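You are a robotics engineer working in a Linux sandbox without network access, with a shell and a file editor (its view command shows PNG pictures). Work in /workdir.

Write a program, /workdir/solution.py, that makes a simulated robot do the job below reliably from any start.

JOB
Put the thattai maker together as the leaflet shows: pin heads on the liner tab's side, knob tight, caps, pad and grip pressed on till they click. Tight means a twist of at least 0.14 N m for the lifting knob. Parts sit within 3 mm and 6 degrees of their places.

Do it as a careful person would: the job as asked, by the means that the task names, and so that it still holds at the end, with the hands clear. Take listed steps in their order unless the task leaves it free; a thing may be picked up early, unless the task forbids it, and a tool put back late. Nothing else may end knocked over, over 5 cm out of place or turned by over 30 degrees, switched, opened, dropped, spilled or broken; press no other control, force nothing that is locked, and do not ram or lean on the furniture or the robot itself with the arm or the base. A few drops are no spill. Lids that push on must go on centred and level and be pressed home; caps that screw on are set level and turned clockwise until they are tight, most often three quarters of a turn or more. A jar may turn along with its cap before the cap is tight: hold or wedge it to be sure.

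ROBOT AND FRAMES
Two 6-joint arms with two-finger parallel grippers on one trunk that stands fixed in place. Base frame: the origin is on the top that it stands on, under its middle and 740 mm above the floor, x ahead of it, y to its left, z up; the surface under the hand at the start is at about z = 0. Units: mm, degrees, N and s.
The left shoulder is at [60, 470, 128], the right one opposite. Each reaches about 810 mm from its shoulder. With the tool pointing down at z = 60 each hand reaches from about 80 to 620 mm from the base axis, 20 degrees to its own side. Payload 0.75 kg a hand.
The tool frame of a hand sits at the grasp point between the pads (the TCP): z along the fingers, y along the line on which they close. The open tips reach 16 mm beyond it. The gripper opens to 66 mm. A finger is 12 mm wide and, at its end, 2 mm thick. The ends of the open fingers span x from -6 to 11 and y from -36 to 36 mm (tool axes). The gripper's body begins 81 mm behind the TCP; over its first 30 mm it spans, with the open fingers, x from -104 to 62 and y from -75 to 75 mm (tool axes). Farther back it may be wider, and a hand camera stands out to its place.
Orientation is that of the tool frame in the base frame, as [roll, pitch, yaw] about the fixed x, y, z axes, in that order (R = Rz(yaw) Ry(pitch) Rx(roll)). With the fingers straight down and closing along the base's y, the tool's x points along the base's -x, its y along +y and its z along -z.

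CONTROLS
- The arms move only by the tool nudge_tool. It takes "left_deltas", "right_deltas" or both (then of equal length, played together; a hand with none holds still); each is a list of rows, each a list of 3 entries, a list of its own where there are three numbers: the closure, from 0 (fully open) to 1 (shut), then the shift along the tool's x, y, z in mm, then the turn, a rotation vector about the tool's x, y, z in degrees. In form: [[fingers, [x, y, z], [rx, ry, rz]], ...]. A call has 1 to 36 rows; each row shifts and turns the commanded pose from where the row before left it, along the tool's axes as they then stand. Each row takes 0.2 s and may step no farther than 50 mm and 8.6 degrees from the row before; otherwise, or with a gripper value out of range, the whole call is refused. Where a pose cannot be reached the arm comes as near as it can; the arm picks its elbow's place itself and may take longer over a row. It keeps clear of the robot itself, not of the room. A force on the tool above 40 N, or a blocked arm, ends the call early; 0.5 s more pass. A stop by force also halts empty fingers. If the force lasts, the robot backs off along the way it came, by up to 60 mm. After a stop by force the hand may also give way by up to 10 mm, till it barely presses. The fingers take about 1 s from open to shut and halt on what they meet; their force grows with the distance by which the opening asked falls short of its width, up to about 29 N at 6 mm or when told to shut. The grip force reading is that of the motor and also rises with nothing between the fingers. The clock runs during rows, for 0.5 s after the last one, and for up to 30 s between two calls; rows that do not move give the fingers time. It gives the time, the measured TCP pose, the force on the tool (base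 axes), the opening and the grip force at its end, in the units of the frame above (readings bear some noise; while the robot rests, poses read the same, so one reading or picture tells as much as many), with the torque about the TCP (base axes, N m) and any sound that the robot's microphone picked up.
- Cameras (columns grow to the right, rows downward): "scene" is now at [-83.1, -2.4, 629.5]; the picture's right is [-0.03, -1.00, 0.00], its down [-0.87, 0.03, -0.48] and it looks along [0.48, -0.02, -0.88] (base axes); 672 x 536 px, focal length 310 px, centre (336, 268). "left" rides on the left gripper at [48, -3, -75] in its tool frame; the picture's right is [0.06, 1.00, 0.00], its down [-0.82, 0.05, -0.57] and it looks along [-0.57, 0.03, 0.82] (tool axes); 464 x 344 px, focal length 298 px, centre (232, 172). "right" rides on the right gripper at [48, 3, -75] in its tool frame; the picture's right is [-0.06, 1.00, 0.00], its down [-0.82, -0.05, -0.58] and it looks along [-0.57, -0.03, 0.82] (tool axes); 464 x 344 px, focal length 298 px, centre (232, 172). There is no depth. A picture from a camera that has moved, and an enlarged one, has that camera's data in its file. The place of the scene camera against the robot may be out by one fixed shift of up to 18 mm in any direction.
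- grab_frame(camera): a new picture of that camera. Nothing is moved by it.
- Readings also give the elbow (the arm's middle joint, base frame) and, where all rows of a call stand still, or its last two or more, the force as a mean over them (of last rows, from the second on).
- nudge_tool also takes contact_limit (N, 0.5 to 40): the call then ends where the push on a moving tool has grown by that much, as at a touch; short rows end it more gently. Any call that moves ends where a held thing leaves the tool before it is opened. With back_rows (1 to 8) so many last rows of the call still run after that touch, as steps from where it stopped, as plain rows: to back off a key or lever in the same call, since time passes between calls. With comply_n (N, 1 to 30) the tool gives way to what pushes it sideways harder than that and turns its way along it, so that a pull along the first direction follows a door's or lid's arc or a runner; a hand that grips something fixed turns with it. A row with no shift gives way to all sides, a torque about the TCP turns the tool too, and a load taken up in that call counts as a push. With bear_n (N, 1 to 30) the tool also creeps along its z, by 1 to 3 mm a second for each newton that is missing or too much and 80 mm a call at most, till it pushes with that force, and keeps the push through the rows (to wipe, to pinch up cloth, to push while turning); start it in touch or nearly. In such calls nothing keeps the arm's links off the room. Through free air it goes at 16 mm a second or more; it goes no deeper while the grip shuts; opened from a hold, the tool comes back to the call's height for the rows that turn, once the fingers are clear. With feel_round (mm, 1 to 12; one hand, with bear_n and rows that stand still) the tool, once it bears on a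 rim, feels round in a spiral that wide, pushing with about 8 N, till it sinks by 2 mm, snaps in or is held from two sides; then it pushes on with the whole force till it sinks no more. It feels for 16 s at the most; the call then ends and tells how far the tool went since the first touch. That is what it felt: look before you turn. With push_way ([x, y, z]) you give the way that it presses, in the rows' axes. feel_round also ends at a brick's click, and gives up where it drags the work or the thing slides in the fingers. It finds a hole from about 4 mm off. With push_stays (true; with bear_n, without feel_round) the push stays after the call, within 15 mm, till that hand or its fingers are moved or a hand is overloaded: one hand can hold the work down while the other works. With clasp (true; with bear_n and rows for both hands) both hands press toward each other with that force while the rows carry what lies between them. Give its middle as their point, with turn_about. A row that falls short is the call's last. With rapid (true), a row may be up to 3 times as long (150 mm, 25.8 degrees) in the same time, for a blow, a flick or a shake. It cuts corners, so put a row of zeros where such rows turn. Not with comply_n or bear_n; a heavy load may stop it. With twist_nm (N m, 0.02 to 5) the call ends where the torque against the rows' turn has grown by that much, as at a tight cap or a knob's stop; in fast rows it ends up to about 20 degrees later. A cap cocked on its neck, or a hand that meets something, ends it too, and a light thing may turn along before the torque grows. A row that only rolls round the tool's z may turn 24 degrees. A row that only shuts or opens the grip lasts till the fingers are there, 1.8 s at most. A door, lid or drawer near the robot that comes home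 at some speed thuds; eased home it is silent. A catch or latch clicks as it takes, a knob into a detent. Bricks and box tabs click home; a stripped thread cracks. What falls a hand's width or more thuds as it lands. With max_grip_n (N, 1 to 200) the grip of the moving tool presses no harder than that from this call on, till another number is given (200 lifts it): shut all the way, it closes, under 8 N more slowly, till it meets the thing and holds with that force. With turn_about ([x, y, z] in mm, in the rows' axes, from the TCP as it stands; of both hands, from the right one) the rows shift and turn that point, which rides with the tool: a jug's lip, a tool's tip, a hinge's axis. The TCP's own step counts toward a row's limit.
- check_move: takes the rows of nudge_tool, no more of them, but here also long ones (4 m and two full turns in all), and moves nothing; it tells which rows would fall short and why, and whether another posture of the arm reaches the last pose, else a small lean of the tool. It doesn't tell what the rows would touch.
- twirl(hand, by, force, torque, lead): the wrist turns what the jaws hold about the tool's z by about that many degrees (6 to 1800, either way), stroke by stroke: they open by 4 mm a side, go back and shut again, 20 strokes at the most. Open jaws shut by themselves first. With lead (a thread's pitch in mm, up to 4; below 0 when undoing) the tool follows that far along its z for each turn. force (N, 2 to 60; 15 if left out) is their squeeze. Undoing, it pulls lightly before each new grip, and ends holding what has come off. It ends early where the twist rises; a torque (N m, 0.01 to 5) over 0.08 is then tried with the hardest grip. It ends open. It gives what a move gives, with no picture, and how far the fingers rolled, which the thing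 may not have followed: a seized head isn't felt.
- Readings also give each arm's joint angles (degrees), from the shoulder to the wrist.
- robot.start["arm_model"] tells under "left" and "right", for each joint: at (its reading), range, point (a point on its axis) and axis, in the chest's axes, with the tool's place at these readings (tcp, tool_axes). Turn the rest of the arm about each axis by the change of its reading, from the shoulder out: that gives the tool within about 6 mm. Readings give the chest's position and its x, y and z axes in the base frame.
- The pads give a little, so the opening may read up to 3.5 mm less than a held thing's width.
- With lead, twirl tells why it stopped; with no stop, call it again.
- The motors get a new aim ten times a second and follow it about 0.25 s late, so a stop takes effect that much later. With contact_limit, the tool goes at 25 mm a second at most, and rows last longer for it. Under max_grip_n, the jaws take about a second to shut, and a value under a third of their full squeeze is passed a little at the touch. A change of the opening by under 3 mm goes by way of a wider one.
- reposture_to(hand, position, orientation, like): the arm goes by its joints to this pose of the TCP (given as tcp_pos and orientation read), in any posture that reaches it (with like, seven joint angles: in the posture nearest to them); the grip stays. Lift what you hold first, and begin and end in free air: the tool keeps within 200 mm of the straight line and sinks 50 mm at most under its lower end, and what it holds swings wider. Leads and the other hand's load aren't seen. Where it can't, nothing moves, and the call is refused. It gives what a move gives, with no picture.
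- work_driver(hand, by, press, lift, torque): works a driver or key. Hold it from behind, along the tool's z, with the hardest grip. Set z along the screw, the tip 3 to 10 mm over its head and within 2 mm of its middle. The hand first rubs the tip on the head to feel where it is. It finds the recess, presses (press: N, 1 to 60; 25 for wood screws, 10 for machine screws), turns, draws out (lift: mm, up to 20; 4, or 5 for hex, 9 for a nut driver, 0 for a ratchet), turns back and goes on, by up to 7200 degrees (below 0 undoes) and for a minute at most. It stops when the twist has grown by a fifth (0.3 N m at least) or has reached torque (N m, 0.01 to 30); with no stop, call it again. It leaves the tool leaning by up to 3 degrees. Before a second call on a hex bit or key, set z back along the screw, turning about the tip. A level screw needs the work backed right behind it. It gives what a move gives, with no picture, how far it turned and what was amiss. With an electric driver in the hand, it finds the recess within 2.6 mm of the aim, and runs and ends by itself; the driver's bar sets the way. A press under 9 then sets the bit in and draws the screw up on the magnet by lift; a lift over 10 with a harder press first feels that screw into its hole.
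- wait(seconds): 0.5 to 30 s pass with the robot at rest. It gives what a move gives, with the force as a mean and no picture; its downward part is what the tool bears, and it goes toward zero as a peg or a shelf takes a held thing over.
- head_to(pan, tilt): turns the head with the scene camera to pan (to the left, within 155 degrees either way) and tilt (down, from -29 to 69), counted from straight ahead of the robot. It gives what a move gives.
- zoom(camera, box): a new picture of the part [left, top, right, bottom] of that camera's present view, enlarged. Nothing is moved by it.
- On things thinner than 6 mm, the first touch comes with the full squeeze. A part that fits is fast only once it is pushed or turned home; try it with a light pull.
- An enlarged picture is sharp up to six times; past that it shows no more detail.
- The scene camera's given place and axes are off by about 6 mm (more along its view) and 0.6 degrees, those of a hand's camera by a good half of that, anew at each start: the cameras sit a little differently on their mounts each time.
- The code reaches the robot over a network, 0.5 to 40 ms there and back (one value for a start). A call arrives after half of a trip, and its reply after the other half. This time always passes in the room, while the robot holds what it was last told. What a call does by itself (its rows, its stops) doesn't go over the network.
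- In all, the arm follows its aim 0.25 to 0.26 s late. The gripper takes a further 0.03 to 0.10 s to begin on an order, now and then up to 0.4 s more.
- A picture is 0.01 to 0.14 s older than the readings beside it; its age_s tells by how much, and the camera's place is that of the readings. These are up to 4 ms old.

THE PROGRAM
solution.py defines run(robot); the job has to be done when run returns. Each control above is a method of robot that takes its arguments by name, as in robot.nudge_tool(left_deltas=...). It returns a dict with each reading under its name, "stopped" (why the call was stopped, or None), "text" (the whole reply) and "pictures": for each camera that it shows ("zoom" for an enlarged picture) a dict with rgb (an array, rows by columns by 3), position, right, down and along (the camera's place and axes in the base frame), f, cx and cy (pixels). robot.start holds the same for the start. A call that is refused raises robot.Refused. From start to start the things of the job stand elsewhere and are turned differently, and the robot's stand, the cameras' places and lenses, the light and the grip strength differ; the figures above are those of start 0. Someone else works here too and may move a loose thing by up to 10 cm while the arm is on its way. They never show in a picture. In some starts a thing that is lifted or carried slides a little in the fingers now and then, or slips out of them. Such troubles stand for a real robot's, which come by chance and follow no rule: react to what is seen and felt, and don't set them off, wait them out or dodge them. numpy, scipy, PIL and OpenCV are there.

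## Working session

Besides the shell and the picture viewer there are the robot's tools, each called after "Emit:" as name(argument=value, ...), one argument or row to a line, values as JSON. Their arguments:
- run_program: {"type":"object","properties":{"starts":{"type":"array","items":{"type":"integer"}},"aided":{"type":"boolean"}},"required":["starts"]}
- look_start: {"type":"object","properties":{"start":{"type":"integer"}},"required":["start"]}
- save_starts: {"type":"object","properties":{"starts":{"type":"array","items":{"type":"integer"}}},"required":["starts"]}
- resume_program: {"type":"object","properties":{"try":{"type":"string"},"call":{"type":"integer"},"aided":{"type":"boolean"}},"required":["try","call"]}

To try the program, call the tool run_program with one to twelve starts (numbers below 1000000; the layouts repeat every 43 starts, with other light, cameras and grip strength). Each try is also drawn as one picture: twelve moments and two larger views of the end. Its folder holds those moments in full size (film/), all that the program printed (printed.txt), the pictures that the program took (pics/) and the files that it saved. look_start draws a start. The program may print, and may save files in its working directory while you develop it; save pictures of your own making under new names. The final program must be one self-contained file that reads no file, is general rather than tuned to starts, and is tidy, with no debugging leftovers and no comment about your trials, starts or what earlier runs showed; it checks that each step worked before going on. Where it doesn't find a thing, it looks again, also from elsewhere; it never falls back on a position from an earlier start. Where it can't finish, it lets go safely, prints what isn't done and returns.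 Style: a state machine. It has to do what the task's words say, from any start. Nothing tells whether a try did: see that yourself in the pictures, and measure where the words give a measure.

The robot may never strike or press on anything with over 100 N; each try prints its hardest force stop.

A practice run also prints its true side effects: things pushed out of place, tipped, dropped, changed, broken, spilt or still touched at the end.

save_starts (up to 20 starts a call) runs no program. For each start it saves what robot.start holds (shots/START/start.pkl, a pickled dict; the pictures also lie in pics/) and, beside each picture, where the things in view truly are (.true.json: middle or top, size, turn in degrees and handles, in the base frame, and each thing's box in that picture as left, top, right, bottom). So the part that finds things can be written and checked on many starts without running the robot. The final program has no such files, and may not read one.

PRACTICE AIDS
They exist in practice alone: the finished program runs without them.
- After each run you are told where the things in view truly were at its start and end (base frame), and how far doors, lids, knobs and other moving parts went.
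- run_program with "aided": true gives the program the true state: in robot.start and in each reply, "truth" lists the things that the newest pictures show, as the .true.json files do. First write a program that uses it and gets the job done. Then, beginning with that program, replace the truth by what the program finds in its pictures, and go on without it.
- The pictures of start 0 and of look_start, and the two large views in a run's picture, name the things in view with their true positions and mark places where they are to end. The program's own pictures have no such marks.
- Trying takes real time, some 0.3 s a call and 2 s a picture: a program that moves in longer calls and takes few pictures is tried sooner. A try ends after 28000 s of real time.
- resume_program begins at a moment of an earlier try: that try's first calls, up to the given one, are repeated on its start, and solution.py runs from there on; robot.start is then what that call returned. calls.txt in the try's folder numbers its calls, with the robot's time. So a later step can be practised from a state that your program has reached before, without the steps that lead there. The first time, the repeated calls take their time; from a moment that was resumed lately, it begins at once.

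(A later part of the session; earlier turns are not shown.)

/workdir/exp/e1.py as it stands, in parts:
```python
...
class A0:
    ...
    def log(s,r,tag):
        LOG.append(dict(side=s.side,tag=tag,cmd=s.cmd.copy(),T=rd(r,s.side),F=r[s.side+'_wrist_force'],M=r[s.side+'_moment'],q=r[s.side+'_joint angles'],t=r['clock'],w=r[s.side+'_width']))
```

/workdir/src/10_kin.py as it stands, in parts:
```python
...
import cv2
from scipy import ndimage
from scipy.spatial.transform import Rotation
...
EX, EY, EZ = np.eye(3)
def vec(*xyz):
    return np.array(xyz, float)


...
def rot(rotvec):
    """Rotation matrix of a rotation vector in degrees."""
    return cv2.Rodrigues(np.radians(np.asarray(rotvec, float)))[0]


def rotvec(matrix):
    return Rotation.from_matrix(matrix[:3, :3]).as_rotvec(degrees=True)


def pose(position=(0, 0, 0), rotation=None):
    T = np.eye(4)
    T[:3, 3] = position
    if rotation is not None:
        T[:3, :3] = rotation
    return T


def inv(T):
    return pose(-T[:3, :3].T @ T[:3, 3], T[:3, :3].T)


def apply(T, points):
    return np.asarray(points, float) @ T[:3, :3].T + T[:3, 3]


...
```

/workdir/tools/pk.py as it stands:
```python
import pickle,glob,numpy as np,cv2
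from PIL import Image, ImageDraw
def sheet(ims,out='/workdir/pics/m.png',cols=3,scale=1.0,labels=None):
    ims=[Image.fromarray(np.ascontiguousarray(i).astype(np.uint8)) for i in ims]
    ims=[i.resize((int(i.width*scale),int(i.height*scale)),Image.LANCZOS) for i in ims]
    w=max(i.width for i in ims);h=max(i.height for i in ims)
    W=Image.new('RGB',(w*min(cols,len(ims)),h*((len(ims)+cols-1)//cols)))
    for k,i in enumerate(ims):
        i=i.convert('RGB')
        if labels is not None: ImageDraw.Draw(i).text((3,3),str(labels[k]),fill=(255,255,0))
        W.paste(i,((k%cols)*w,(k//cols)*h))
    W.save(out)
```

View /workdir/pics/m.png

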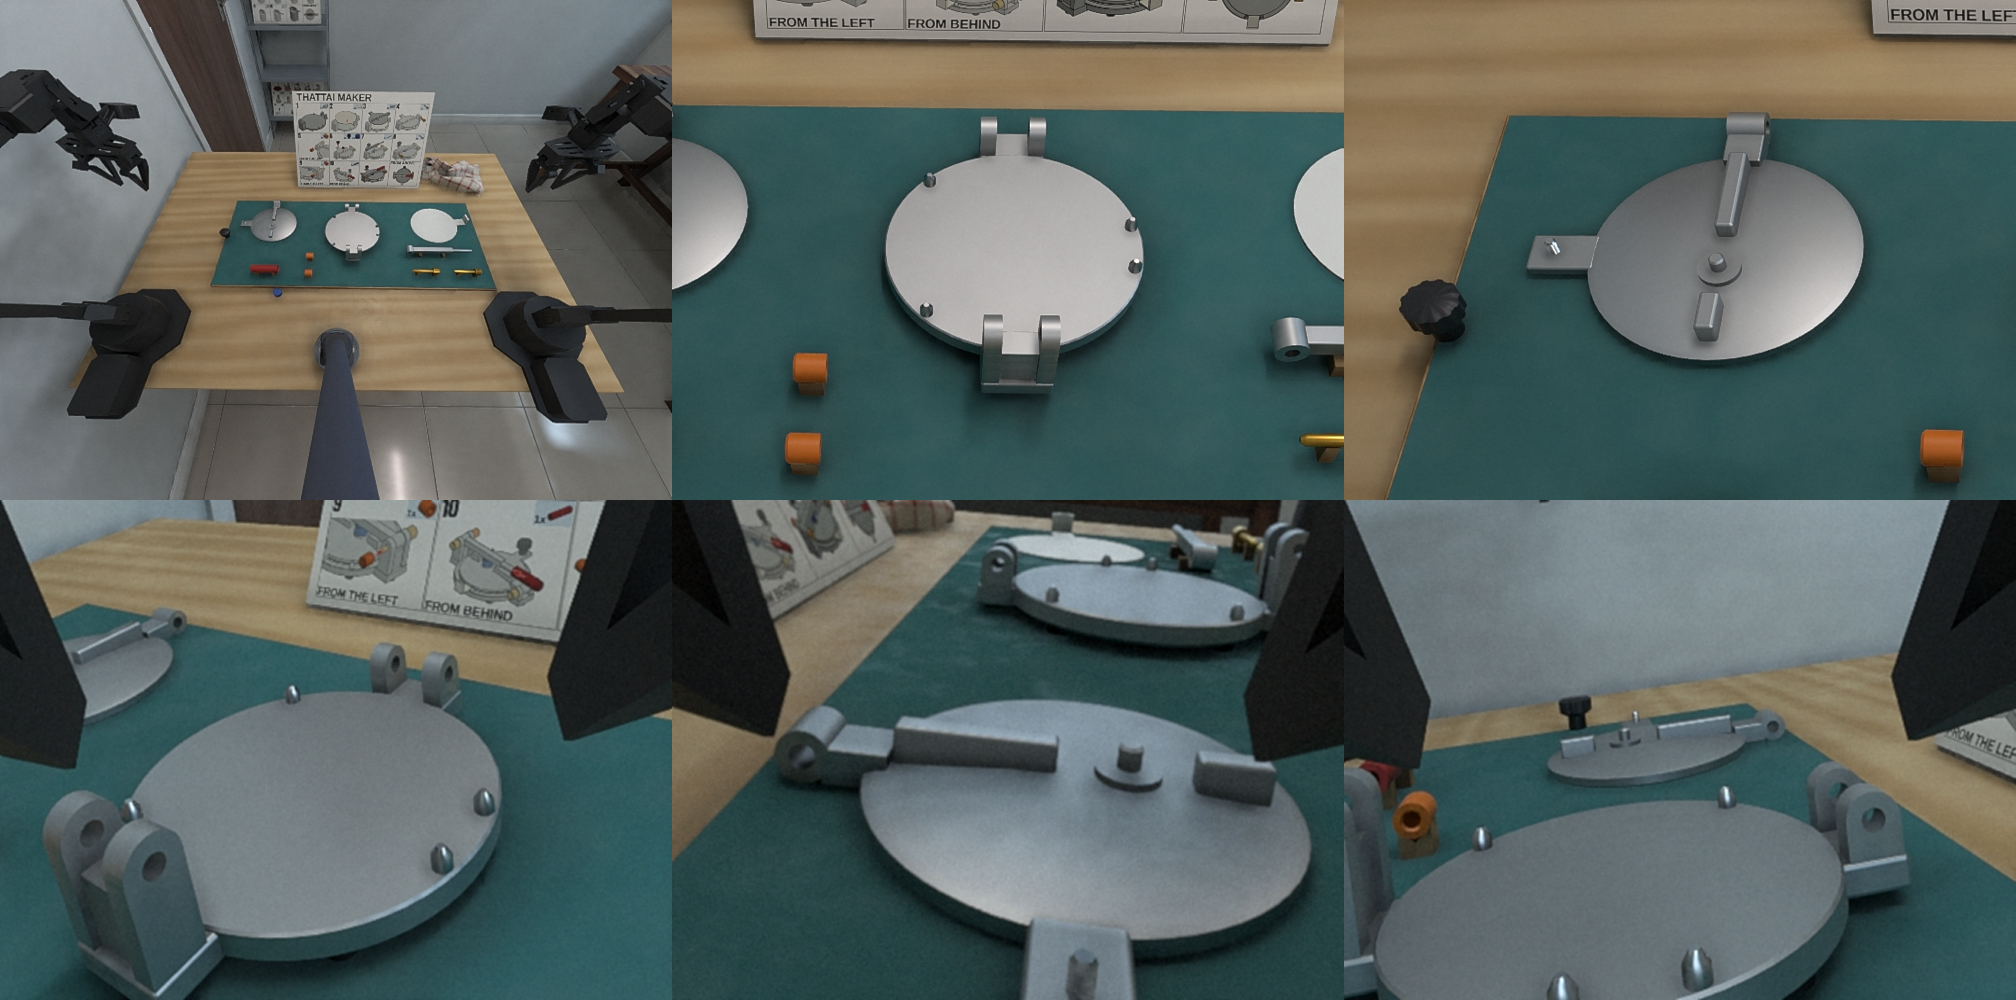

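```bash
cd /workdir && sed -i 's/^from scipy import ndimage/from scipy.spatial import ConvexHull/' src/10_kin.py && cat > src/20_vision.py <<'E'


# ---------------------------------------------------------------- solid models

def box(x, y, z, bevel=0.0):
    """Corner points of a box, with its edges bevelled."""
    lo, hi = np.sort([x, y, z], axis=1).T.astype(float)
    signs = np.array([(i, j, k) for i in (-1, 1) for j in (-1, 1) for k in (-1, 1)])
    return np.vstack([(lo + hi) / 2 + signs * ((hi - lo) / 2 - bevel * (1 - e)) for e in np.eye(3)])


def lathe(profile, axis=2, centre=(0, 0, 0), sides=32):
    """Points of a turned solid from (height, radius) pairs along a coordinate axis."""
    a = np.linspace(0, 2 * np.pi, sides, endpoint=False)
    points = np.vstack([np.c_[r * np.cos(a), r * np.sin(a), np.full(sides, h)] for h, r in profile])
    return np.roll(points, axis + 1, axis=1) + centre


class Shape:
    """A union of convex solids, each given by its points, with the edges that a camera may see."""

    def __init__(self, solids):
        self.points = np.vstack(solids)
        self.solids, edges = [], []
        for number, points in enumerate(solids):
            hull = ConvexHull(points)
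            middle = (points.min(0) + points.max(0)) / 2
            self.solids.append((np.unique(np.round(hull.equations, 4), axis=0), middle,
                                np.linalg.norm(points - middle, axis=1).max()))
            face, corner = np.nonzero(hull.neighbors > np.arange(len(hull.neighbors))[:, None])
            one, other = hull.equations[face], hull.equations[hull.neighbors[face, corner]]
            a, b = (points[hull.simplices[face, (corner + k) % 3]] for k in (1, 2))
            pieces = np.ceil(np.linalg.norm(b - a, axis=1) / 6).astype(int) * ((one * other)[:, :3].sum(1) < 0.99995)
            which = np.repeat(np.arange(len(a)), pieces)
            step = (b - a)[which] / pieces[which, None]
            begin = a[which] + step * (np.arange(len(which)) - (np.cumsum(pieces) - pieces)[which])[:, None]
            edges.append(np.c_[begin, step, one[which], other[which], np.full(len(which), number)])
        self.begin, self.step, self.one, self.other, self.owner = np.split(np.vstack(edges), [3, 6, 10, 14], axis=1)
        self.sharp = (self.one * self.other)[:, :3].sum(1) < np.cos(np.radians(35))

    def outline(self, eye):
        """Which edge pieces are silhouettes or creases that face an eye point."""
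        one, other = self.one @ np.r_[eye, 1] > 0, self.other @ np.r_[eye, 1] > 0
        return np.flatnonzero((one != other) | (one & other & self.sharp))

    def hides(self, points, eye, margin):
        """Which points the shape, grown by a margin, hides from the eye."""
        hidden = np.zeros(len(points), bool)
        rays = points - eye
        lengths = (rays ** 2).sum(1)
        for planes, middle, radius in self.solids:
            nearest = np.clip(rays @ (middle - eye) / lengths, 0, 1)[:, None] * rays + eye - middle
            near = np.flatnonzero(~hidden & ((nearest ** 2).sum(1) < (radius + 2 * abs(margin)) ** 2))
            if len(near):
                slope = rays[near] @ planes[:, :3].T + 1e-9
                crossing = (margin - planes @ np.r_[eye, 1]) / slope
                enter = np.where(slope < 0, crossing, 0).max(1).clip(0, None)
                leave = np.where(slope > 0, crossing, 1).min(1).clip(None, 1)
                hidden[near] = enter < leave
        return hidden

    def distance(self, points):
        """A lower bound of each point's distance from the shape; negative inside."""
        best = np.full(len(points), np.inf)
        for planes, middle, radius in self.solids:
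            d = np.linalg.norm(points - middle, axis=1) - radius
            near = d < 25
            if near.any():
                d[near] = np.maximum(d[near], (points[near] @ planes[:, :3].T + planes[:, 3]).max(1))
            best = np.minimum(best, d)
        return best


# ---------------------------------------------------------------- pictures and model fitting

class View:
    """One picture with its camera (T: camera axes right, down, along in the world)."""

    def __init__(self, picture, T=None):
        self.rgb = np.asarray(picture["rgb"])
        self.f, self.centre = float(picture["f"]), vec(picture["cx"], picture["cy"]) - 0.5
        self.size = vec(*self.rgb.shape[1::-1])
        axes = np.column_stack([picture[k] for k in ("right", "down", "along")])
        self.T = pose(picture["position"], Rotation.from_matrix(axes).as_matrix()) if T is None else T
        smooth = cv2.GaussianBlur(np.sqrt(self.rgb.astype(np.float32) + 20) * 22, (0, 0), 0.9)
        self.gx, self.gy = (cv2.Sobel(smooth, cv2.CV_32F, *d, scale=0.125) for d in ((1, 0), (0, 1)))
        self.grain = max(0.35, float(np.median(np.sqrt((self.gx ** 2 + self.gy ** 2).sum(2)))))
        self.blurred = {}

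    def project(self, points):
        local = apply(inv(self.T), points)
        return local[..., :2] / np.maximum(local[..., 2:], 1e-3) * self.f + self.centre, local[..., 2]

    def contains(self, pixels, border=3):
        return ((pixels > border) & (pixels < self.size - 1 - border)).all(-1)

    def ray(self, pixels):
        pixels = (np.asarray(pixels, float) - self.centre) / self.f
        return np.concatenate([pixels, np.ones(pixels.shape[:-1] + (1,))], -1) @ self.T[:3, :3].T

    def on_level(self, pixels, height):
        rays = self.ray(pixels)
        return self.T[:3, 3] + rays * (height - self.T[2, 3]) / rays[..., 2:]

    def edge_maps(self, blur):
        """Nearness to an edge, for eight directions of the edge's normal."""
        if not self.blurred:
            xx, yy, xy = (cv2.GaussianBlur((a * b).sum(2), (0, 0), 0.7)
                          for a, b in ((self.gx, self.gx), (self.gy, self.gy), (self.gx, self.gy)))
            angle, strength = np.arctan2(2 * xy, xx - yy) / 2, np.sqrt(np.hypot(2 * xy, xx - yy)) / self.grain
            thin = cv2.Canny(*((50 * strength * f(angle)).astype(np.int16) for f in (np.cos, np.sin)), 90, 170, L2gradient=True)
            self.blurred[0] = np.array([
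                cv2.distanceTransform(((thin == 0) | (np.abs(np.sin(angle - k * np.pi / 8)) > 0.33)).astype(np.uint8),
                                      cv2.DIST_L2, 3) for k in range(8)]).clip(0, 500)
        if blur not in self.blurred:
            self.blurred[blur] = np.exp(-0.5 * (self.blurred[0] / blur) ** 2)
        return self.blurred[blur]

    def find_edges(self, pixels, normals, reach):
        """Offset along each normal to the likeliest edge, and that edge's clearness from 0 to 1."""
        steps = np.arange(-np.ceil(2.5 * reach) - 1, np.ceil(2.5 * reach) + 2)
        tangents = normals[:, ::-1] * (1, -1)
        grid = pixels[:, None] + normals[:, None] * steps[:, None]
        gx, gy = (sum(cv2.remap(g, (grid + k * tangents[:, None]).astype(np.float32), None, cv2.INTER_LINEAR)
                      for k in (-2, 0, 2)) / 3 for g in (self.gx, self.gy))
        across, along = (((gx * d[:, 0, None, None] + gy * d[:, 1, None, None]) ** 2).sum(2) for d in (normals, tangents))
        g = np.sqrt(across) / self.grain
        before, here, after = g[:, :-2], g[:, 1:-1], g[:, 2:]
        offset = steps[1:-1] + np.clip(0.5 * (after - before) / np.maximum(2 * here - before - after, 1e-6), -0.5, 0.5)
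        clear = here ** 4 / (here ** 4 + 2.2 ** 4) * (across / (across + along + 1e-9))[:, 1:-1] ** 3
        clear *= (here >= before) & (here > after)
        best = (clear * np.sqrt(here) * np.exp(-0.5 * (offset / reach) ** 2)).argmax(1)
        rows = np.arange(len(pixels))
        return offset[rows, best], clear[rows, best]


def visible_edges(view, bodies, screens=(), spacing=5.0):
    """Points, directions and owners of the visible edges of (shape, pose) bodies; screens (shape, pose, margin) hide."""
    eye, found = view.T[:3, 3], [np.zeros((0, 8))]
    for number, (shape, T) in enumerate(bodies):
        pieces = shape.outline(apply(inv(T), eye))
        begin, step = apply(T, shape.begin[pieces]), shape.step[pieces] @ T[:3, :3].T
        (a, near), (b, far) = view.project(begin), view.project(begin + step)
        length = np.linalg.norm(b - a, axis=1) * ((np.minimum(near, far) > 20) & (view.contains(a) | view.contains(b)))
        ends = np.cumsum(length)
        marks = np.arange(spacing / 2, ends[-1], spacing)
        i = np.searchsorted(ends, marks)
        points = begin[i] + step[i] * (1 - (ends[i] - marks) / length[i])[:, None]
        found.append(np.c_[points, step[i] / np.linalg.norm(step[i], axis=1)[:, None], np.full(len(i), number),
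                           shape.owner[pieces[i]]])
    found = np.vstack(found)
    found = found[view.contains(view.project(found[:, :3])[0])]
    for shape, T, margin in list(screens) + [(shape, T, -0.08) for shape, T in bodies]:
        back = inv(T)
        found = found[~shape.hides(apply(back, found[:, :3]), apply(back, eye), margin)]
    return found[:, :3], found[:, 3:6], found[:, 6:].astype(int)


def image_motion(view, points, directions, pivot):
    """Pixels, edge normals, and how the pixels move with a twist (mm, degrees) about a pivot."""
    pixels, depth = view.project(points)
    slope = (pixels - view.centre) / view.f
    shift = (view.T[:3, :2].T[None] - slope[:, :, None] * view.T[:3, 2]) * (view.f / depth)[:, None, None]
    tangents = np.einsum("nij,nj->ni", shift, directions)
    normals = tangents[:, ::-1] * (1, -1) / (np.linalg.norm(tangents, axis=1)[:, None] + 1e-9)
    return pixels, normals, np.concatenate([shift, np.radians(np.cross((points - pivot)[:, None], shift))], 2)


def twist_pose(twist, pivot):
    R = rot(twist[3:])
    return pose(pivot + twist[:3] - R @ pivot, R)


def leeway(shift, turn, axes=np.eye(3)):
    """Columns of twists: one standard deviation along and about each of the given axes."""
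    columns = np.kron(np.eye(2), axes) * np.r_[np.broadcast_to(shift, 3), np.broadcast_to(turn, 3)]
    return columns[:, columns.any(0)]


class Fit:
    """The rigid motion, within a given leeway about a pivot, that lays model edges on a picture's edges."""

    def __init__(self, view, bodies, pivot, freedom, screens=(), search=True):
        self.view, self.bodies, self.pivot, self.freedom, self.screens = view, bodies, pivot, freedom, screens
        self.motion, self.score, self.count, self.merit = np.eye(4), 0.0, 0, -np.inf
        self.amounts = np.zeros(freedom.shape[1])
        self.spread = np.eye(freedom.shape[1])
        self.scores, self.counts = np.zeros(len(bodies)), np.zeros(len(bodies), int)
        for start in [self.amounts] + (self.search() if search else []):
            self.refine(start)

    def edges(self, amounts, spacing):
        motion = twist_pose(self.freedom @ amounts, self.pivot)
        points, directions, owners = visible_edges(self.view, [(s, motion @ T) for s, T in self.bodies], self.screens, spacing)
        return apply(inv(motion), points), directions @ motion[:3, :3], owners[:, 0]

    def search(self):
        """Promising starts from a shrinking random search over the whole leeway."""
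        view, random = self.view, np.random.default_rng(0)
        points, directions, _ = self.edges(self.amounts, 6.0)
        if len(points) < 8:
            return []
        some = random.permutation(len(points))[:220]
        pixels, normals, flow = image_motion(view, points[some], directions[some], self.pivot)
        flow = (flow @ self.freedom).astype(np.float32)
        bins = np.round(np.arctan2(normals[:, 1], normals[:, 0]) * 8 / np.pi).astype(int) % 8
        across = np.einsum("ni,nik->nk", normals, flow)
        power, modes = np.linalg.eigh(across.T @ across / len(across))
        if power.max() < 1.5:
            return []
        trials = random.normal(size=(1500, len(power))) * 1.3
        for blur in [b for b in (12, 12, 6, 6, 3, 3, 2) if b < 3 + np.sqrt(power.max())]:
            moved = np.clip(np.rint(pixels + np.einsum("nik,tk->tni", flow, trials.astype(np.float32), optimize=True)),
                            0, view.size - 1).astype(int)
            merit = view.edge_maps(blur)[bins, moved[..., 1], moved[..., 0]].mean(1) - 0.003 * (trials ** 2).sum(1)
            ranked = trials[np.argsort(-merit)]
            jitter = np.minimum(0.6, 0.45 * blur / np.sqrt(np.maximum(power, 1e-9)))
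            trials = np.vstack([ranked[:40], np.repeat(ranked[:40], 15, 0) + random.normal(size=(600, len(power))) * jitter @ modes.T])
        starts = [ranked[0]]
        for trial in ranked[1:150]:
            if len(starts) < 3 and min(np.abs(across @ (trial - s)).mean() for s in starts) > 3:
                starts.append(trial)
        return starts

    def refine(self, amounts):
        """Robust least squares from one start; the result is kept if it is the best so far."""
        view = self.view
        for reaches in ((4, 4, 3, 3), (2, 2, 1.5, 1.5, 1.5)):
            points, directions, owners = self.edges(amounts, 4.0)
            if len(points) < 8:
                return
            for reach in reaches:
                motion = twist_pose(self.freedom @ amounts, self.pivot)
                pixels, normals, flow = image_motion(view, apply(motion, points), directions @ motion[:3, :3].T,
                                                     apply(motion, self.pivot))
                offset, clear = view.find_edges(pixels, normals, reach)
                J = np.einsum("ni,nik->nk", normals, flow) @ self.freedom
                weight = clear / (1 + (offset / reach) ** 2) ** 2 / 6.0
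                spread = np.linalg.inv(J.T @ (J * weight[:, None]) + np.eye(len(amounts)))
                amounts = amounts + spread @ (J.T @ (weight * offset) - amounts)
        match = clear * np.exp(-0.5 * (offset / 1.5) ** 2)
        merit = match.sum() / (len(match) + 5) - 0.003 * amounts @ amounts
        if merit > self.merit:
            self.merit, self.score, self.count, self.amounts, self.spread = merit, match.mean(), len(match), amounts, spread
            self.motion = twist_pose(self.freedom @ amounts, self.pivot)
            self.counts = np.bincount(owners, minlength=len(self.bodies))
            self.scores = np.bincount(owners, match, len(self.bodies)) / np.maximum(self.counts, 1)
E
cat >> tools/pk.py <<'E'
def overlay(view,bodies,screens=(),s=2,flip=False,g=None,spacing=2.5):
    im=cv2.resize(view.rgb,None,fx=s,fy=s,interpolation=cv2.INTER_CUBIC)
    X,D,o=g['visible_edges'](view,bodies,screens,spacing)
    for p in view.project(X)[0]:
        u,v=np.round((p+.5)*s-.5).astype(int); im[v,u]=(255,0,255)
        if s>=2: im[v,u+1]=(255,0,255)
    return im[::-1,::-1] if flip else im
E
cat > exp/shapes.py <<'E'
DIM=dict(
 base=dict(R=80,z0=6,z1=18,ch=1,fw=19.5,fz0=6,fz1=17,fy=103,yl=91,zl=35,yt=91,zt=58,rc=11,ci=10,co=19,cb=12,rh=4.5,wz=46,wy=6,pr=3.5,ph=5,pt=10,p1x=73,p1y=17,p2x=52,p2y=52),
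 top=dict(R=70,t=5,dome=4,ew=12,ex=101,ez0=0.5,ez1=6,sx=88,sr=2.5,sz=15,ky=90,kz=13,kr=9,kw=9,nz1=12,nz0=3,ny0=68,rw=4,rz=17,ry0=10,ry1=68,qy0=34,qy1=56,by=14,br=11,bz=12,tr=4,tz=20,rh=4.5),
 liner=dict(R=70,t=2,tw=12,x1=100,x0=96,h=24),
 lever=dict(r=10,w=9,rh=4.5,bw=6,bh=6,l=118,rr=5,L=172,c=3),
 pin=dict(r=9,h=18,rs=4,L=70,c=3,rt=2.3),
)
def mk(n,d):
    globals().update({'_'+k:v for k,v in d.items()})
    if n=='base':
        S=[lathe([(_z0,_R-_ch),(_z0+_ch,_R),(_z1-_ch,_R),(_z1,_R-_ch)],sides=96)]
        for y,z in((_yl,_zl),(-_yt,_zt)):
            S.append(box((-_fw,_fw),(np.sign(y)*70,np.sign(y)*_fy),(_fz0,_fz1),.8))
            for s in(1,-1):
                S.append(np.vstack([lathe([(s*_ci,_rc),(s*_co,_rc)],0,(0,y,z)),box((s*_ci,s*_co),(y-_cb,y+_cb),(_fz1,_fz1+.01))]))
                S.append(lathe([(s*(_ci-.02),_rh),(s*(_co+.02),_rh)],0,(0,y,z)))
        S.append(box((-_ci,_ci),(-_yt-_wy,-_yt+_wy),(_fz1,_wz)))
        for x,y in((_p1x,_p1y),(_p1x,-_p1y),(-_p2x,_p2y),(-_p2x,-_p2y)):
            S.append(lathe([(0,_pr),(_ph,_pr),(_pt,_pr/2)],2,(x,y,_z1),16))
    if n=='top':
        S=[lathe([(0,_R),(_t,_R),(_t+_dome*.5,_R*.7),(_t+_dome,_R*.1)],sides=96),box((-_ex,-62),(-_ew,_ew),(_ez0,_ez1),.7),
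           lathe([(_ez1,_sr),(_sz,_sr)],2,(-_sx,0,0),16),lathe([(-_kw,_kr),(_kw,_kr)],0,(0,_ky,_kz)),lathe([(-_kw-.02,_rh),(_kw+.02,_rh)],0,(0,_ky,_kz)),
           box((-_kw+.1,_kw-.1),(_ny0,_ky-5),(_nz0,_nz1),.7),box((-_rw,_rw),(_ry0,_ry1),(3,_rz),.9),box((-_rw,_rw),(-_qy1,-_qy0),(3,_rz),.9),
           lathe([(5,_br),(_bz,_br)],2,(0,-_by,0)),lathe([(_bz,_tr),(_tz-1,_tr),(_tz,_tr-1)],2,(0,-_by,0))]
    if n=='liner':
        S=[lathe([(0,_R),(_t,_R)],sides=96),box((60,_x1),(-_tw,_tw),(0,_t-.1)),box((_x0,_x1),(-_tw,_tw),(0,_h),.6)]
    if n=='lever':
        S=[lathe([(-_w,_r),(_w,_r)],0),lathe([(-_w-.02,_rh),(_w+.02,_rh)],0),box((-_bw,_bw),(6,_l),(-_bh,_bh),.6),lathe([(_l,_rr),(_L-_c,_rr),(_L,_rr*.55)],1)]
    if n=='pin':
        S=[lathe([(0,_r),(_h-1,_r),(_h,_r-1)],0),lathe([(0,_rs),(_h-_L+_c,_rs),(_h-_L,_rt)],0)]
    return Shape(S)
E
cat > exp/hdr.py <<'E'
import sys,time,glob,pickle;sys.path.insert(0,'/workdir/tools')
from pk import *
for f in sorted(glob.glob('/workdir/src/[1-8]*.py')): exec(compile(open(f).read(),f,'exec'))
np.set_printoptions(precision=2,suppress=True,linewidth=200)
import pk
def ov(*a,**k): return pk.overlay(*a,g=globals(),**k)
E
cat > /tmp/t.py <<'E'
exec(open('/workdir/exp/hdr.py').read());exec(open('/workdir/exp/shapes.py').read())
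P,L,T=pickle.load(open('runs/010_start22/log.pkl','rb'))
S=mk('base',DIM['base']);TB=pose((353,-43,12),rot(EZ*-90.3))
ims=[]
for i in [2]+list(range(7,31,2))+[49,50,51,52,53,54,56]:
    t=time.time();v=View(P[i]['pic'])
    piv=P[i]['T'][:3,3] if i>6 else TB[:3,3]
    F=Fit(v,[(S,TB)],piv,leeway(10,3 if i>6 else .5))
    F2=Fit(v,[(S,F.motion@TB)],piv,leeway(4,2 if i>6 else .5))
    M=F2.motion@F.motion
    print(i,round(F.score,2),round(F2.score,2),F.count,apply(inv(M),piv)-piv,rotvec(inv(M)),round(time.time()-t,2),round(v.grain,2))
    ims.append(ov(v,[(S,M@TB)],s=1,flip=i>6)[:344,:464] if i>6 else ov(v,[(S,M@TB)],s=1)[100:444,100:564])
sheet(ims[:12],cols=4)
E
python3 /tmp/t.py
```

```text
2 0.64 0.64 825 [-15.37   4.51  -2.14] [0.15 0.36 0.69] 0.53 1.0
7 0.65 0.65 521 [ 0.25  8.77 -2.32] [ 0.37  2.41 -5.42] 0.21 1.73
9 0.61 0.61 483 [6.16 8.34 5.  ] [ 0.87  4.01 -6.15] 0.19 1.57
11 0.61 0.61 449 [13.28  0.84  8.5 ] [ 1.57  5.09 -6.83] 0.2 1.61
13 0.72 0.72 447 [ 0.61 -0.19 -4.34] [ 2.11  3.21 -6.51] 0.26 1.69
15 0.8 0.8 376 [-1.07 -4.16 -5.17] [ 1.7   2.75 -5.78] 0.23 1.74
17 0.66 0.66 464 [-0.87 -4.94 -7.29] [ 2.18  3.3  -6.26] 0.27 1.78
19 0.69 0.7 408 [-2.88  7.47 -0.06] [ 1.45  2.42 -5.37] 0.26 1.62
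21 0.74 0.76 377 [-7.2   4.47 -3.96] [ 1.84  1.93 -4.61] 0.21 1.72
23 0.65 0.66 468 [ 1.3  -1.16 -4.54] [ 3.37  5.29 -7.37] 0.22 1.86
25 0.63 0.63 517 [-4.48 -5.61 -4.73] [ 1.82  2.67 -5.21] 0.24 1.56
27 0.67 0.66 258 [ 11.14 -10.07  16.99] [ 0.23  3.16 -5.5 ] 0.21 1.55
29 0.64 0.63 440 [10.27  2.6  -0.31] [ 1.77  5.75 -9.41] 0.31 1.47
49 0.49 0.49 525 [ 2.22 -4.5   2.24] [0.77 2.41 3.9 ] 0.23 2.23
50 0.5 0.51 549 [-1.25 -3.12  2.44] [-0.25  3.75  3.8 ] 0.22 2.46
51 0.7 0.69 414 [ 3.24  0.08 -0.57] [-0.36  1.14  3.89] 0.24 1.95
52 0.68 0.68 351 [5.19 3.26 1.35] [-1.45  1.51  4.07] 0.2 2.13
53 0.6 0.6 482 [ 4.28 -0.78  0.41] [-2.16  2.7   4.63] 0.22 2.36
54 0.55 0.55 315 [ 2.46  6.17 12.63] [1.8  1.48 0.17] 0.19 2.14
56 0.56 0.56 395 [-0.5  -2.84  3.43] [-1.11  4.16  5.34] 0.28 2.14
```

View /workdir/pics/m.png

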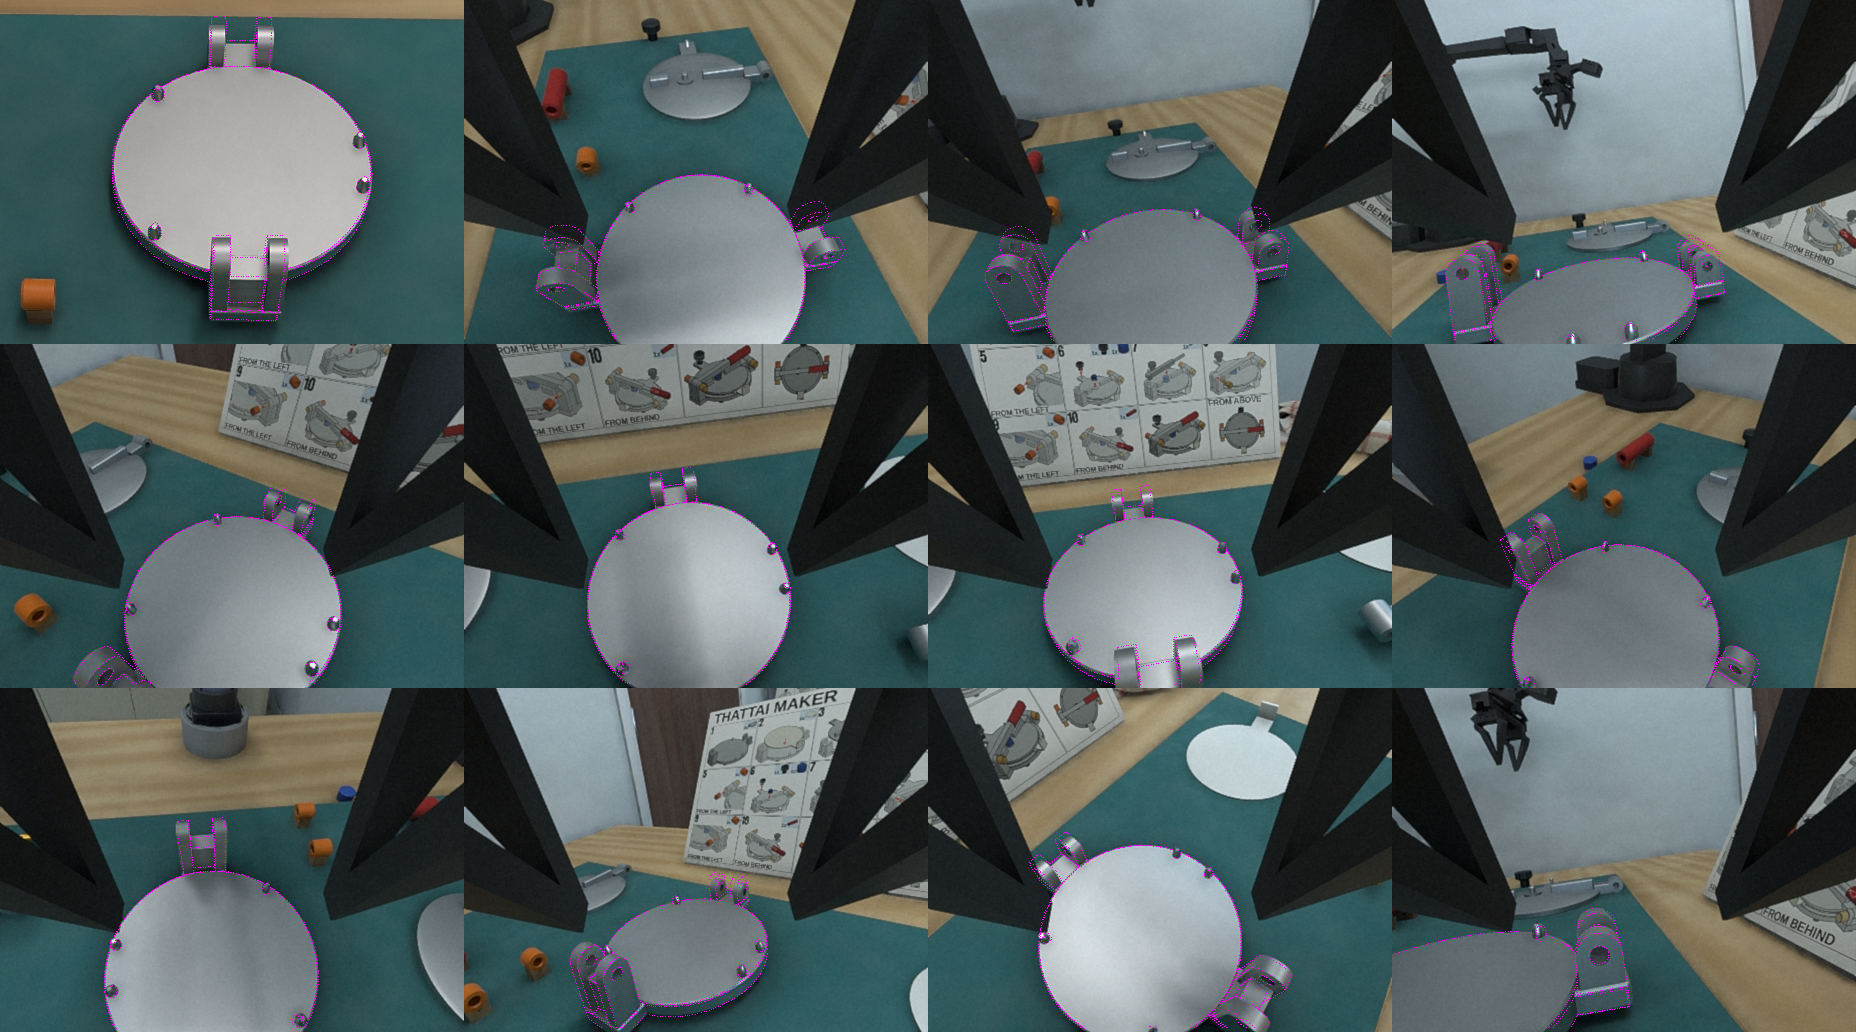

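```bash
cd /workdir && cat > exp/calib.py <<'E'
def fingermask(v):
    g=cv2.GaussianBlur(v.rgb,(0,0),2).astype(float)
    m=((g.max(2)<60)&(g[...,1]-g[...,0]<12)).astype(np.uint8)
    m=cv2.morphologyEx(m,cv2.MORPH_OPEN,np.ones((15,15)))
    return cv2.dilate(m,np.ones((15,15)))>0
def displacement(S2,eye,X,D,own):
    pc=S2.outline(eye);out=np.zeros_like(X)
    for s in np.unique(own):
        i=np.flatnonzero(own==s);p=pc[S2.owner[pc,0]==s]
        b,st=S2.begin[p],S2.step[p];ln=np.linalg.norm(st,axis=1)
        t=np.clip(np.einsum('npk,pk->np',X[i][:,None]-b,st)/ln**2,0,1)
        dv=b+t[...,None]*st-X[i][:,None]
        c=np.linalg.norm(dv,axis=2)+5*(np.abs(D[i]@(st/ln[:,None]).T)<.9)
        j=c.argmin(1);out[i]=dv[np.arange(len(i)),j]*(c.min(1)<.6)[:,None]
    return out
def calibrate(make,dims,fixed,views,poses,reaches=(5,5,4,4,3,3,2,2,1.5,1.5),masks=None,sig=3.,pw=None):
    free=[k for k in dims if k not in fixed];d0=dict(dims)
    if masks is None: masks=[fingermask(v) for v in views]
    for reach in reaches:
        S=make(dims);SP=[make({**dims,k:dims[k]+.15}) for k in free]
        n=len(free);N=n+6*len(views);H=np.zeros((N,N));b=np.zeros(N);sc=[]
        for iv,(v,T) in enumerate(zip(views,poses)):
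            X,D,o=visible_edges(v,[(S,T)],(),3)
            px=np.round(v.project(X)[0]).astype(int);k=~masks[iv][px[:,1],px[:,0]];X,D,o=X[k],D[k],o[k]
            px,nm,fl=image_motion(v,X,D,T[:3,3]);off,cl=v.find_edges(px,nm,reach)
            Jp=np.einsum('ni,nik->nk',nm,fl);Xl=apply(inv(T),X);Dl=D@T[:3,:3];eye=apply(inv(T),v.T[:3,3])
            Jd=np.stack([(Jp[:,:3]*(displacement(S2,eye,Xl,Dl,o[:,1])@T[:3,:3].T)).sum(1)/.15 for S2 in SP],1)
            J=np.c_[Jd,Jp];w=cl/(1+(off/reach)**2)**2/4;ix=np.r_[np.arange(n),n+6*iv+np.arange(6)]
            H[np.ix_(ix,ix)]+=J.T@(J*w[:,None]);b[ix]+=J.T@(w*off);sc.append((cl*np.exp(-.5*(off/1.5)**2)).mean())
        H+=np.diag(np.r_[np.full(n,1/sig**2),np.tile(pw if pw is not None else [.02]*3+[.3]*3,len(views))]);b[:n]-=np.array([dims[k]-d0[k] for k in free])/sig**2
        C=np.linalg.inv(H);x=C@b
        for i,k in enumerate(free): dims[k]+=float(np.clip(x[i],-1.5,1.5))
        for iv in range(len(views)): poses[iv]=twist_pose(x[n+6*iv:n+6*iv+6],poses[iv][:3,3])@poses[iv]
    print('scores',np.array(sc));print(', '.join(f'{k}={dims[k]:.2f}'+(f'(±{C[i,i]**.5:.1f})' if C[i,i]>.09 else '') for i,k in enumerate(free)))
    return make(dims)
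def crop(v,S,T,s=2,flip=True,size=(300,220)):
    im=ov(v,[(S,T)],s=s);p=v.project(apply(T,S.points))[0];p=p[v.contains(p)];c=(p.min(0)+p.max(0))/2
    a=np.clip(c-np.array(size)/2,0,v.size-size).astype(int)*s;im=im[a[1]:a[1]+size[1]*s,a[0]:a[0]+size[0]*s]
    return im[::-1,::-1] if flip else im
E
cat > /tmp/t.py <<'E'
exec(open('/workdir/exp/hdr.py').read());exec(open('/workdir/exp/shapes.py').read());exec(open('/workdir/exp/calib.py').read())
P,L,T=pickle.load(open('runs/010_start22/log.pkl','rb'))
def init(S,TB,I):
    V=[];PS=[]
    for i in I:
        v=View(P[i]['pic'])
        if P[i]['tag'].endswith('z'): T=PS[-1]
        else:
            piv=P[i]['T'][:3,3] if i>6 else TB[:3,3]
            T=(twist_pose(-vec(0,0,0,1.5,3.5,-6) if i<49 else -vec(0,0,0,0,2.5,4),piv) if i>6 else pose((15,-4,2)))@TB
            T=Fit(v,[(S,T)],piv,leeway(7,1.5 if i>6 else .3)).motion@T
        V.append(v);PS.append(T)
    return V,PS
ims=[];out={}
DIM['base'].update(co=18,ci=9,fw=18.5)
for n,TB,I,fixed,show in[('base',pose((353,-43,12),rot(EZ*-90.3)),[2]+list(range(7,31))+list(range(49,58)),['R','z1'],[24,30,55]),
  ('top',pose((405-14.5,212-15.5,12),rot(EZ*-90)),[3]+list(range(58,64)),['R','t'],[3,61,63]),
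  ('liner',pose((395-2.3,-312+14.8,12),rot(EZ*-81)),[4]+list(range(31,37)),['R'],[34]),
  ('lever',pose((282.5,-284+81,32),rot(EZ*179.6)),[5]+list(range(37,43)),['L','r'],[5]),
  ('pin',pose((212,-233-17,32),rot(EZ*-90.5)),[5]+list(range(43,49)),['L'],[46])]:
    V,PS=init(mk(n,DIM[n]),TB,I);print(n)
    S=calibrate(lambda d:mk(n,d),DIM[n],fixed,V,PS,pw=None if n in('base','top') else [.02]*3+[30]*3)
    ims+=[crop(V[I.index(i)],S,PS[I.index(i)],flip=i>6,size=(330,250)) for i in show];out[n]=(I,PS,DIM[n])
pickle.dump(out,open('exp/cal1.pkl','wb'))
sheet(ims,cols=3)
E
time python3 /tmp/t.py
```

```text
base
scores [0.82 0.81 0.82 0.78 0.78 0.74 0.71 0.8  0.81 0.85 0.88 0.76 0.8  0.82 0.83 0.83 0.85 0.77 0.8  0.8  0.81 0.76 0.74 0.81 0.79 0.72 0.71 0.8  0.77 0.72 0.72 0.76 0.74 0.83]
z0=7.62, ch=0.01, fw=20.11, fz0=4.27, fz1=15.15, fy=103.30, yl=90.88, zl=30.43, yt=92.24, zt=57.45, rc=10.73, ci=10.56, co=20.81, cb=10.98, rh=4.37, wz=46.37, wy=7.69, pr=3.49, ph=6.28, pt=9.64, p1x=73.12, p1y=17.06, p2x=53.24, p2y=53.05
top
scores [0.7  0.77 0.77 0.65 0.67 0.66 0.68]
dome=4.00(±3.0), ew=11.75, ex=100.77, ez0=-2.29, ez1=5.58, sx=88.37, sr=2.80, sz=14.84(±0.4), ky=89.36, kz=10.78(±0.3), kr=6.81, kw=10.25, nz1=12.06, nz0=6.36(±0.3), ny0=61.98, rw=4.59, rz=19.60, ry0=7.90, ry1=62.21, qy0=36.14, qy1=59.24, by=14.98, br=10.95, bz=12.98, tr=3.86, tz=20.94, rh=6.77
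liner
scores [0.86 0.9  0.89 0.86 0.86 0.78 0.77]
t=0.17, tw=12.12, x1=99.97, x0=95.78, h=21.49
lever
scores [0.85 0.84 0.77 0.77 0.8  0.69 0.72]
w=10.01, rh=4.18, bw=6.93, bh=6.82, l=116.52(±0.5), rr=4.85, c=1.45(±0.8)
pin
scores [0.63 0.75 0.86 0.82 0.77 0.88 0.81]
r=8.88, h=16.28, rs=3.85, c=3.16(±0.6), rt=0.96(±0.6)
real	1m23.619s
user	1m48.316s
sys	0m1.093s
```

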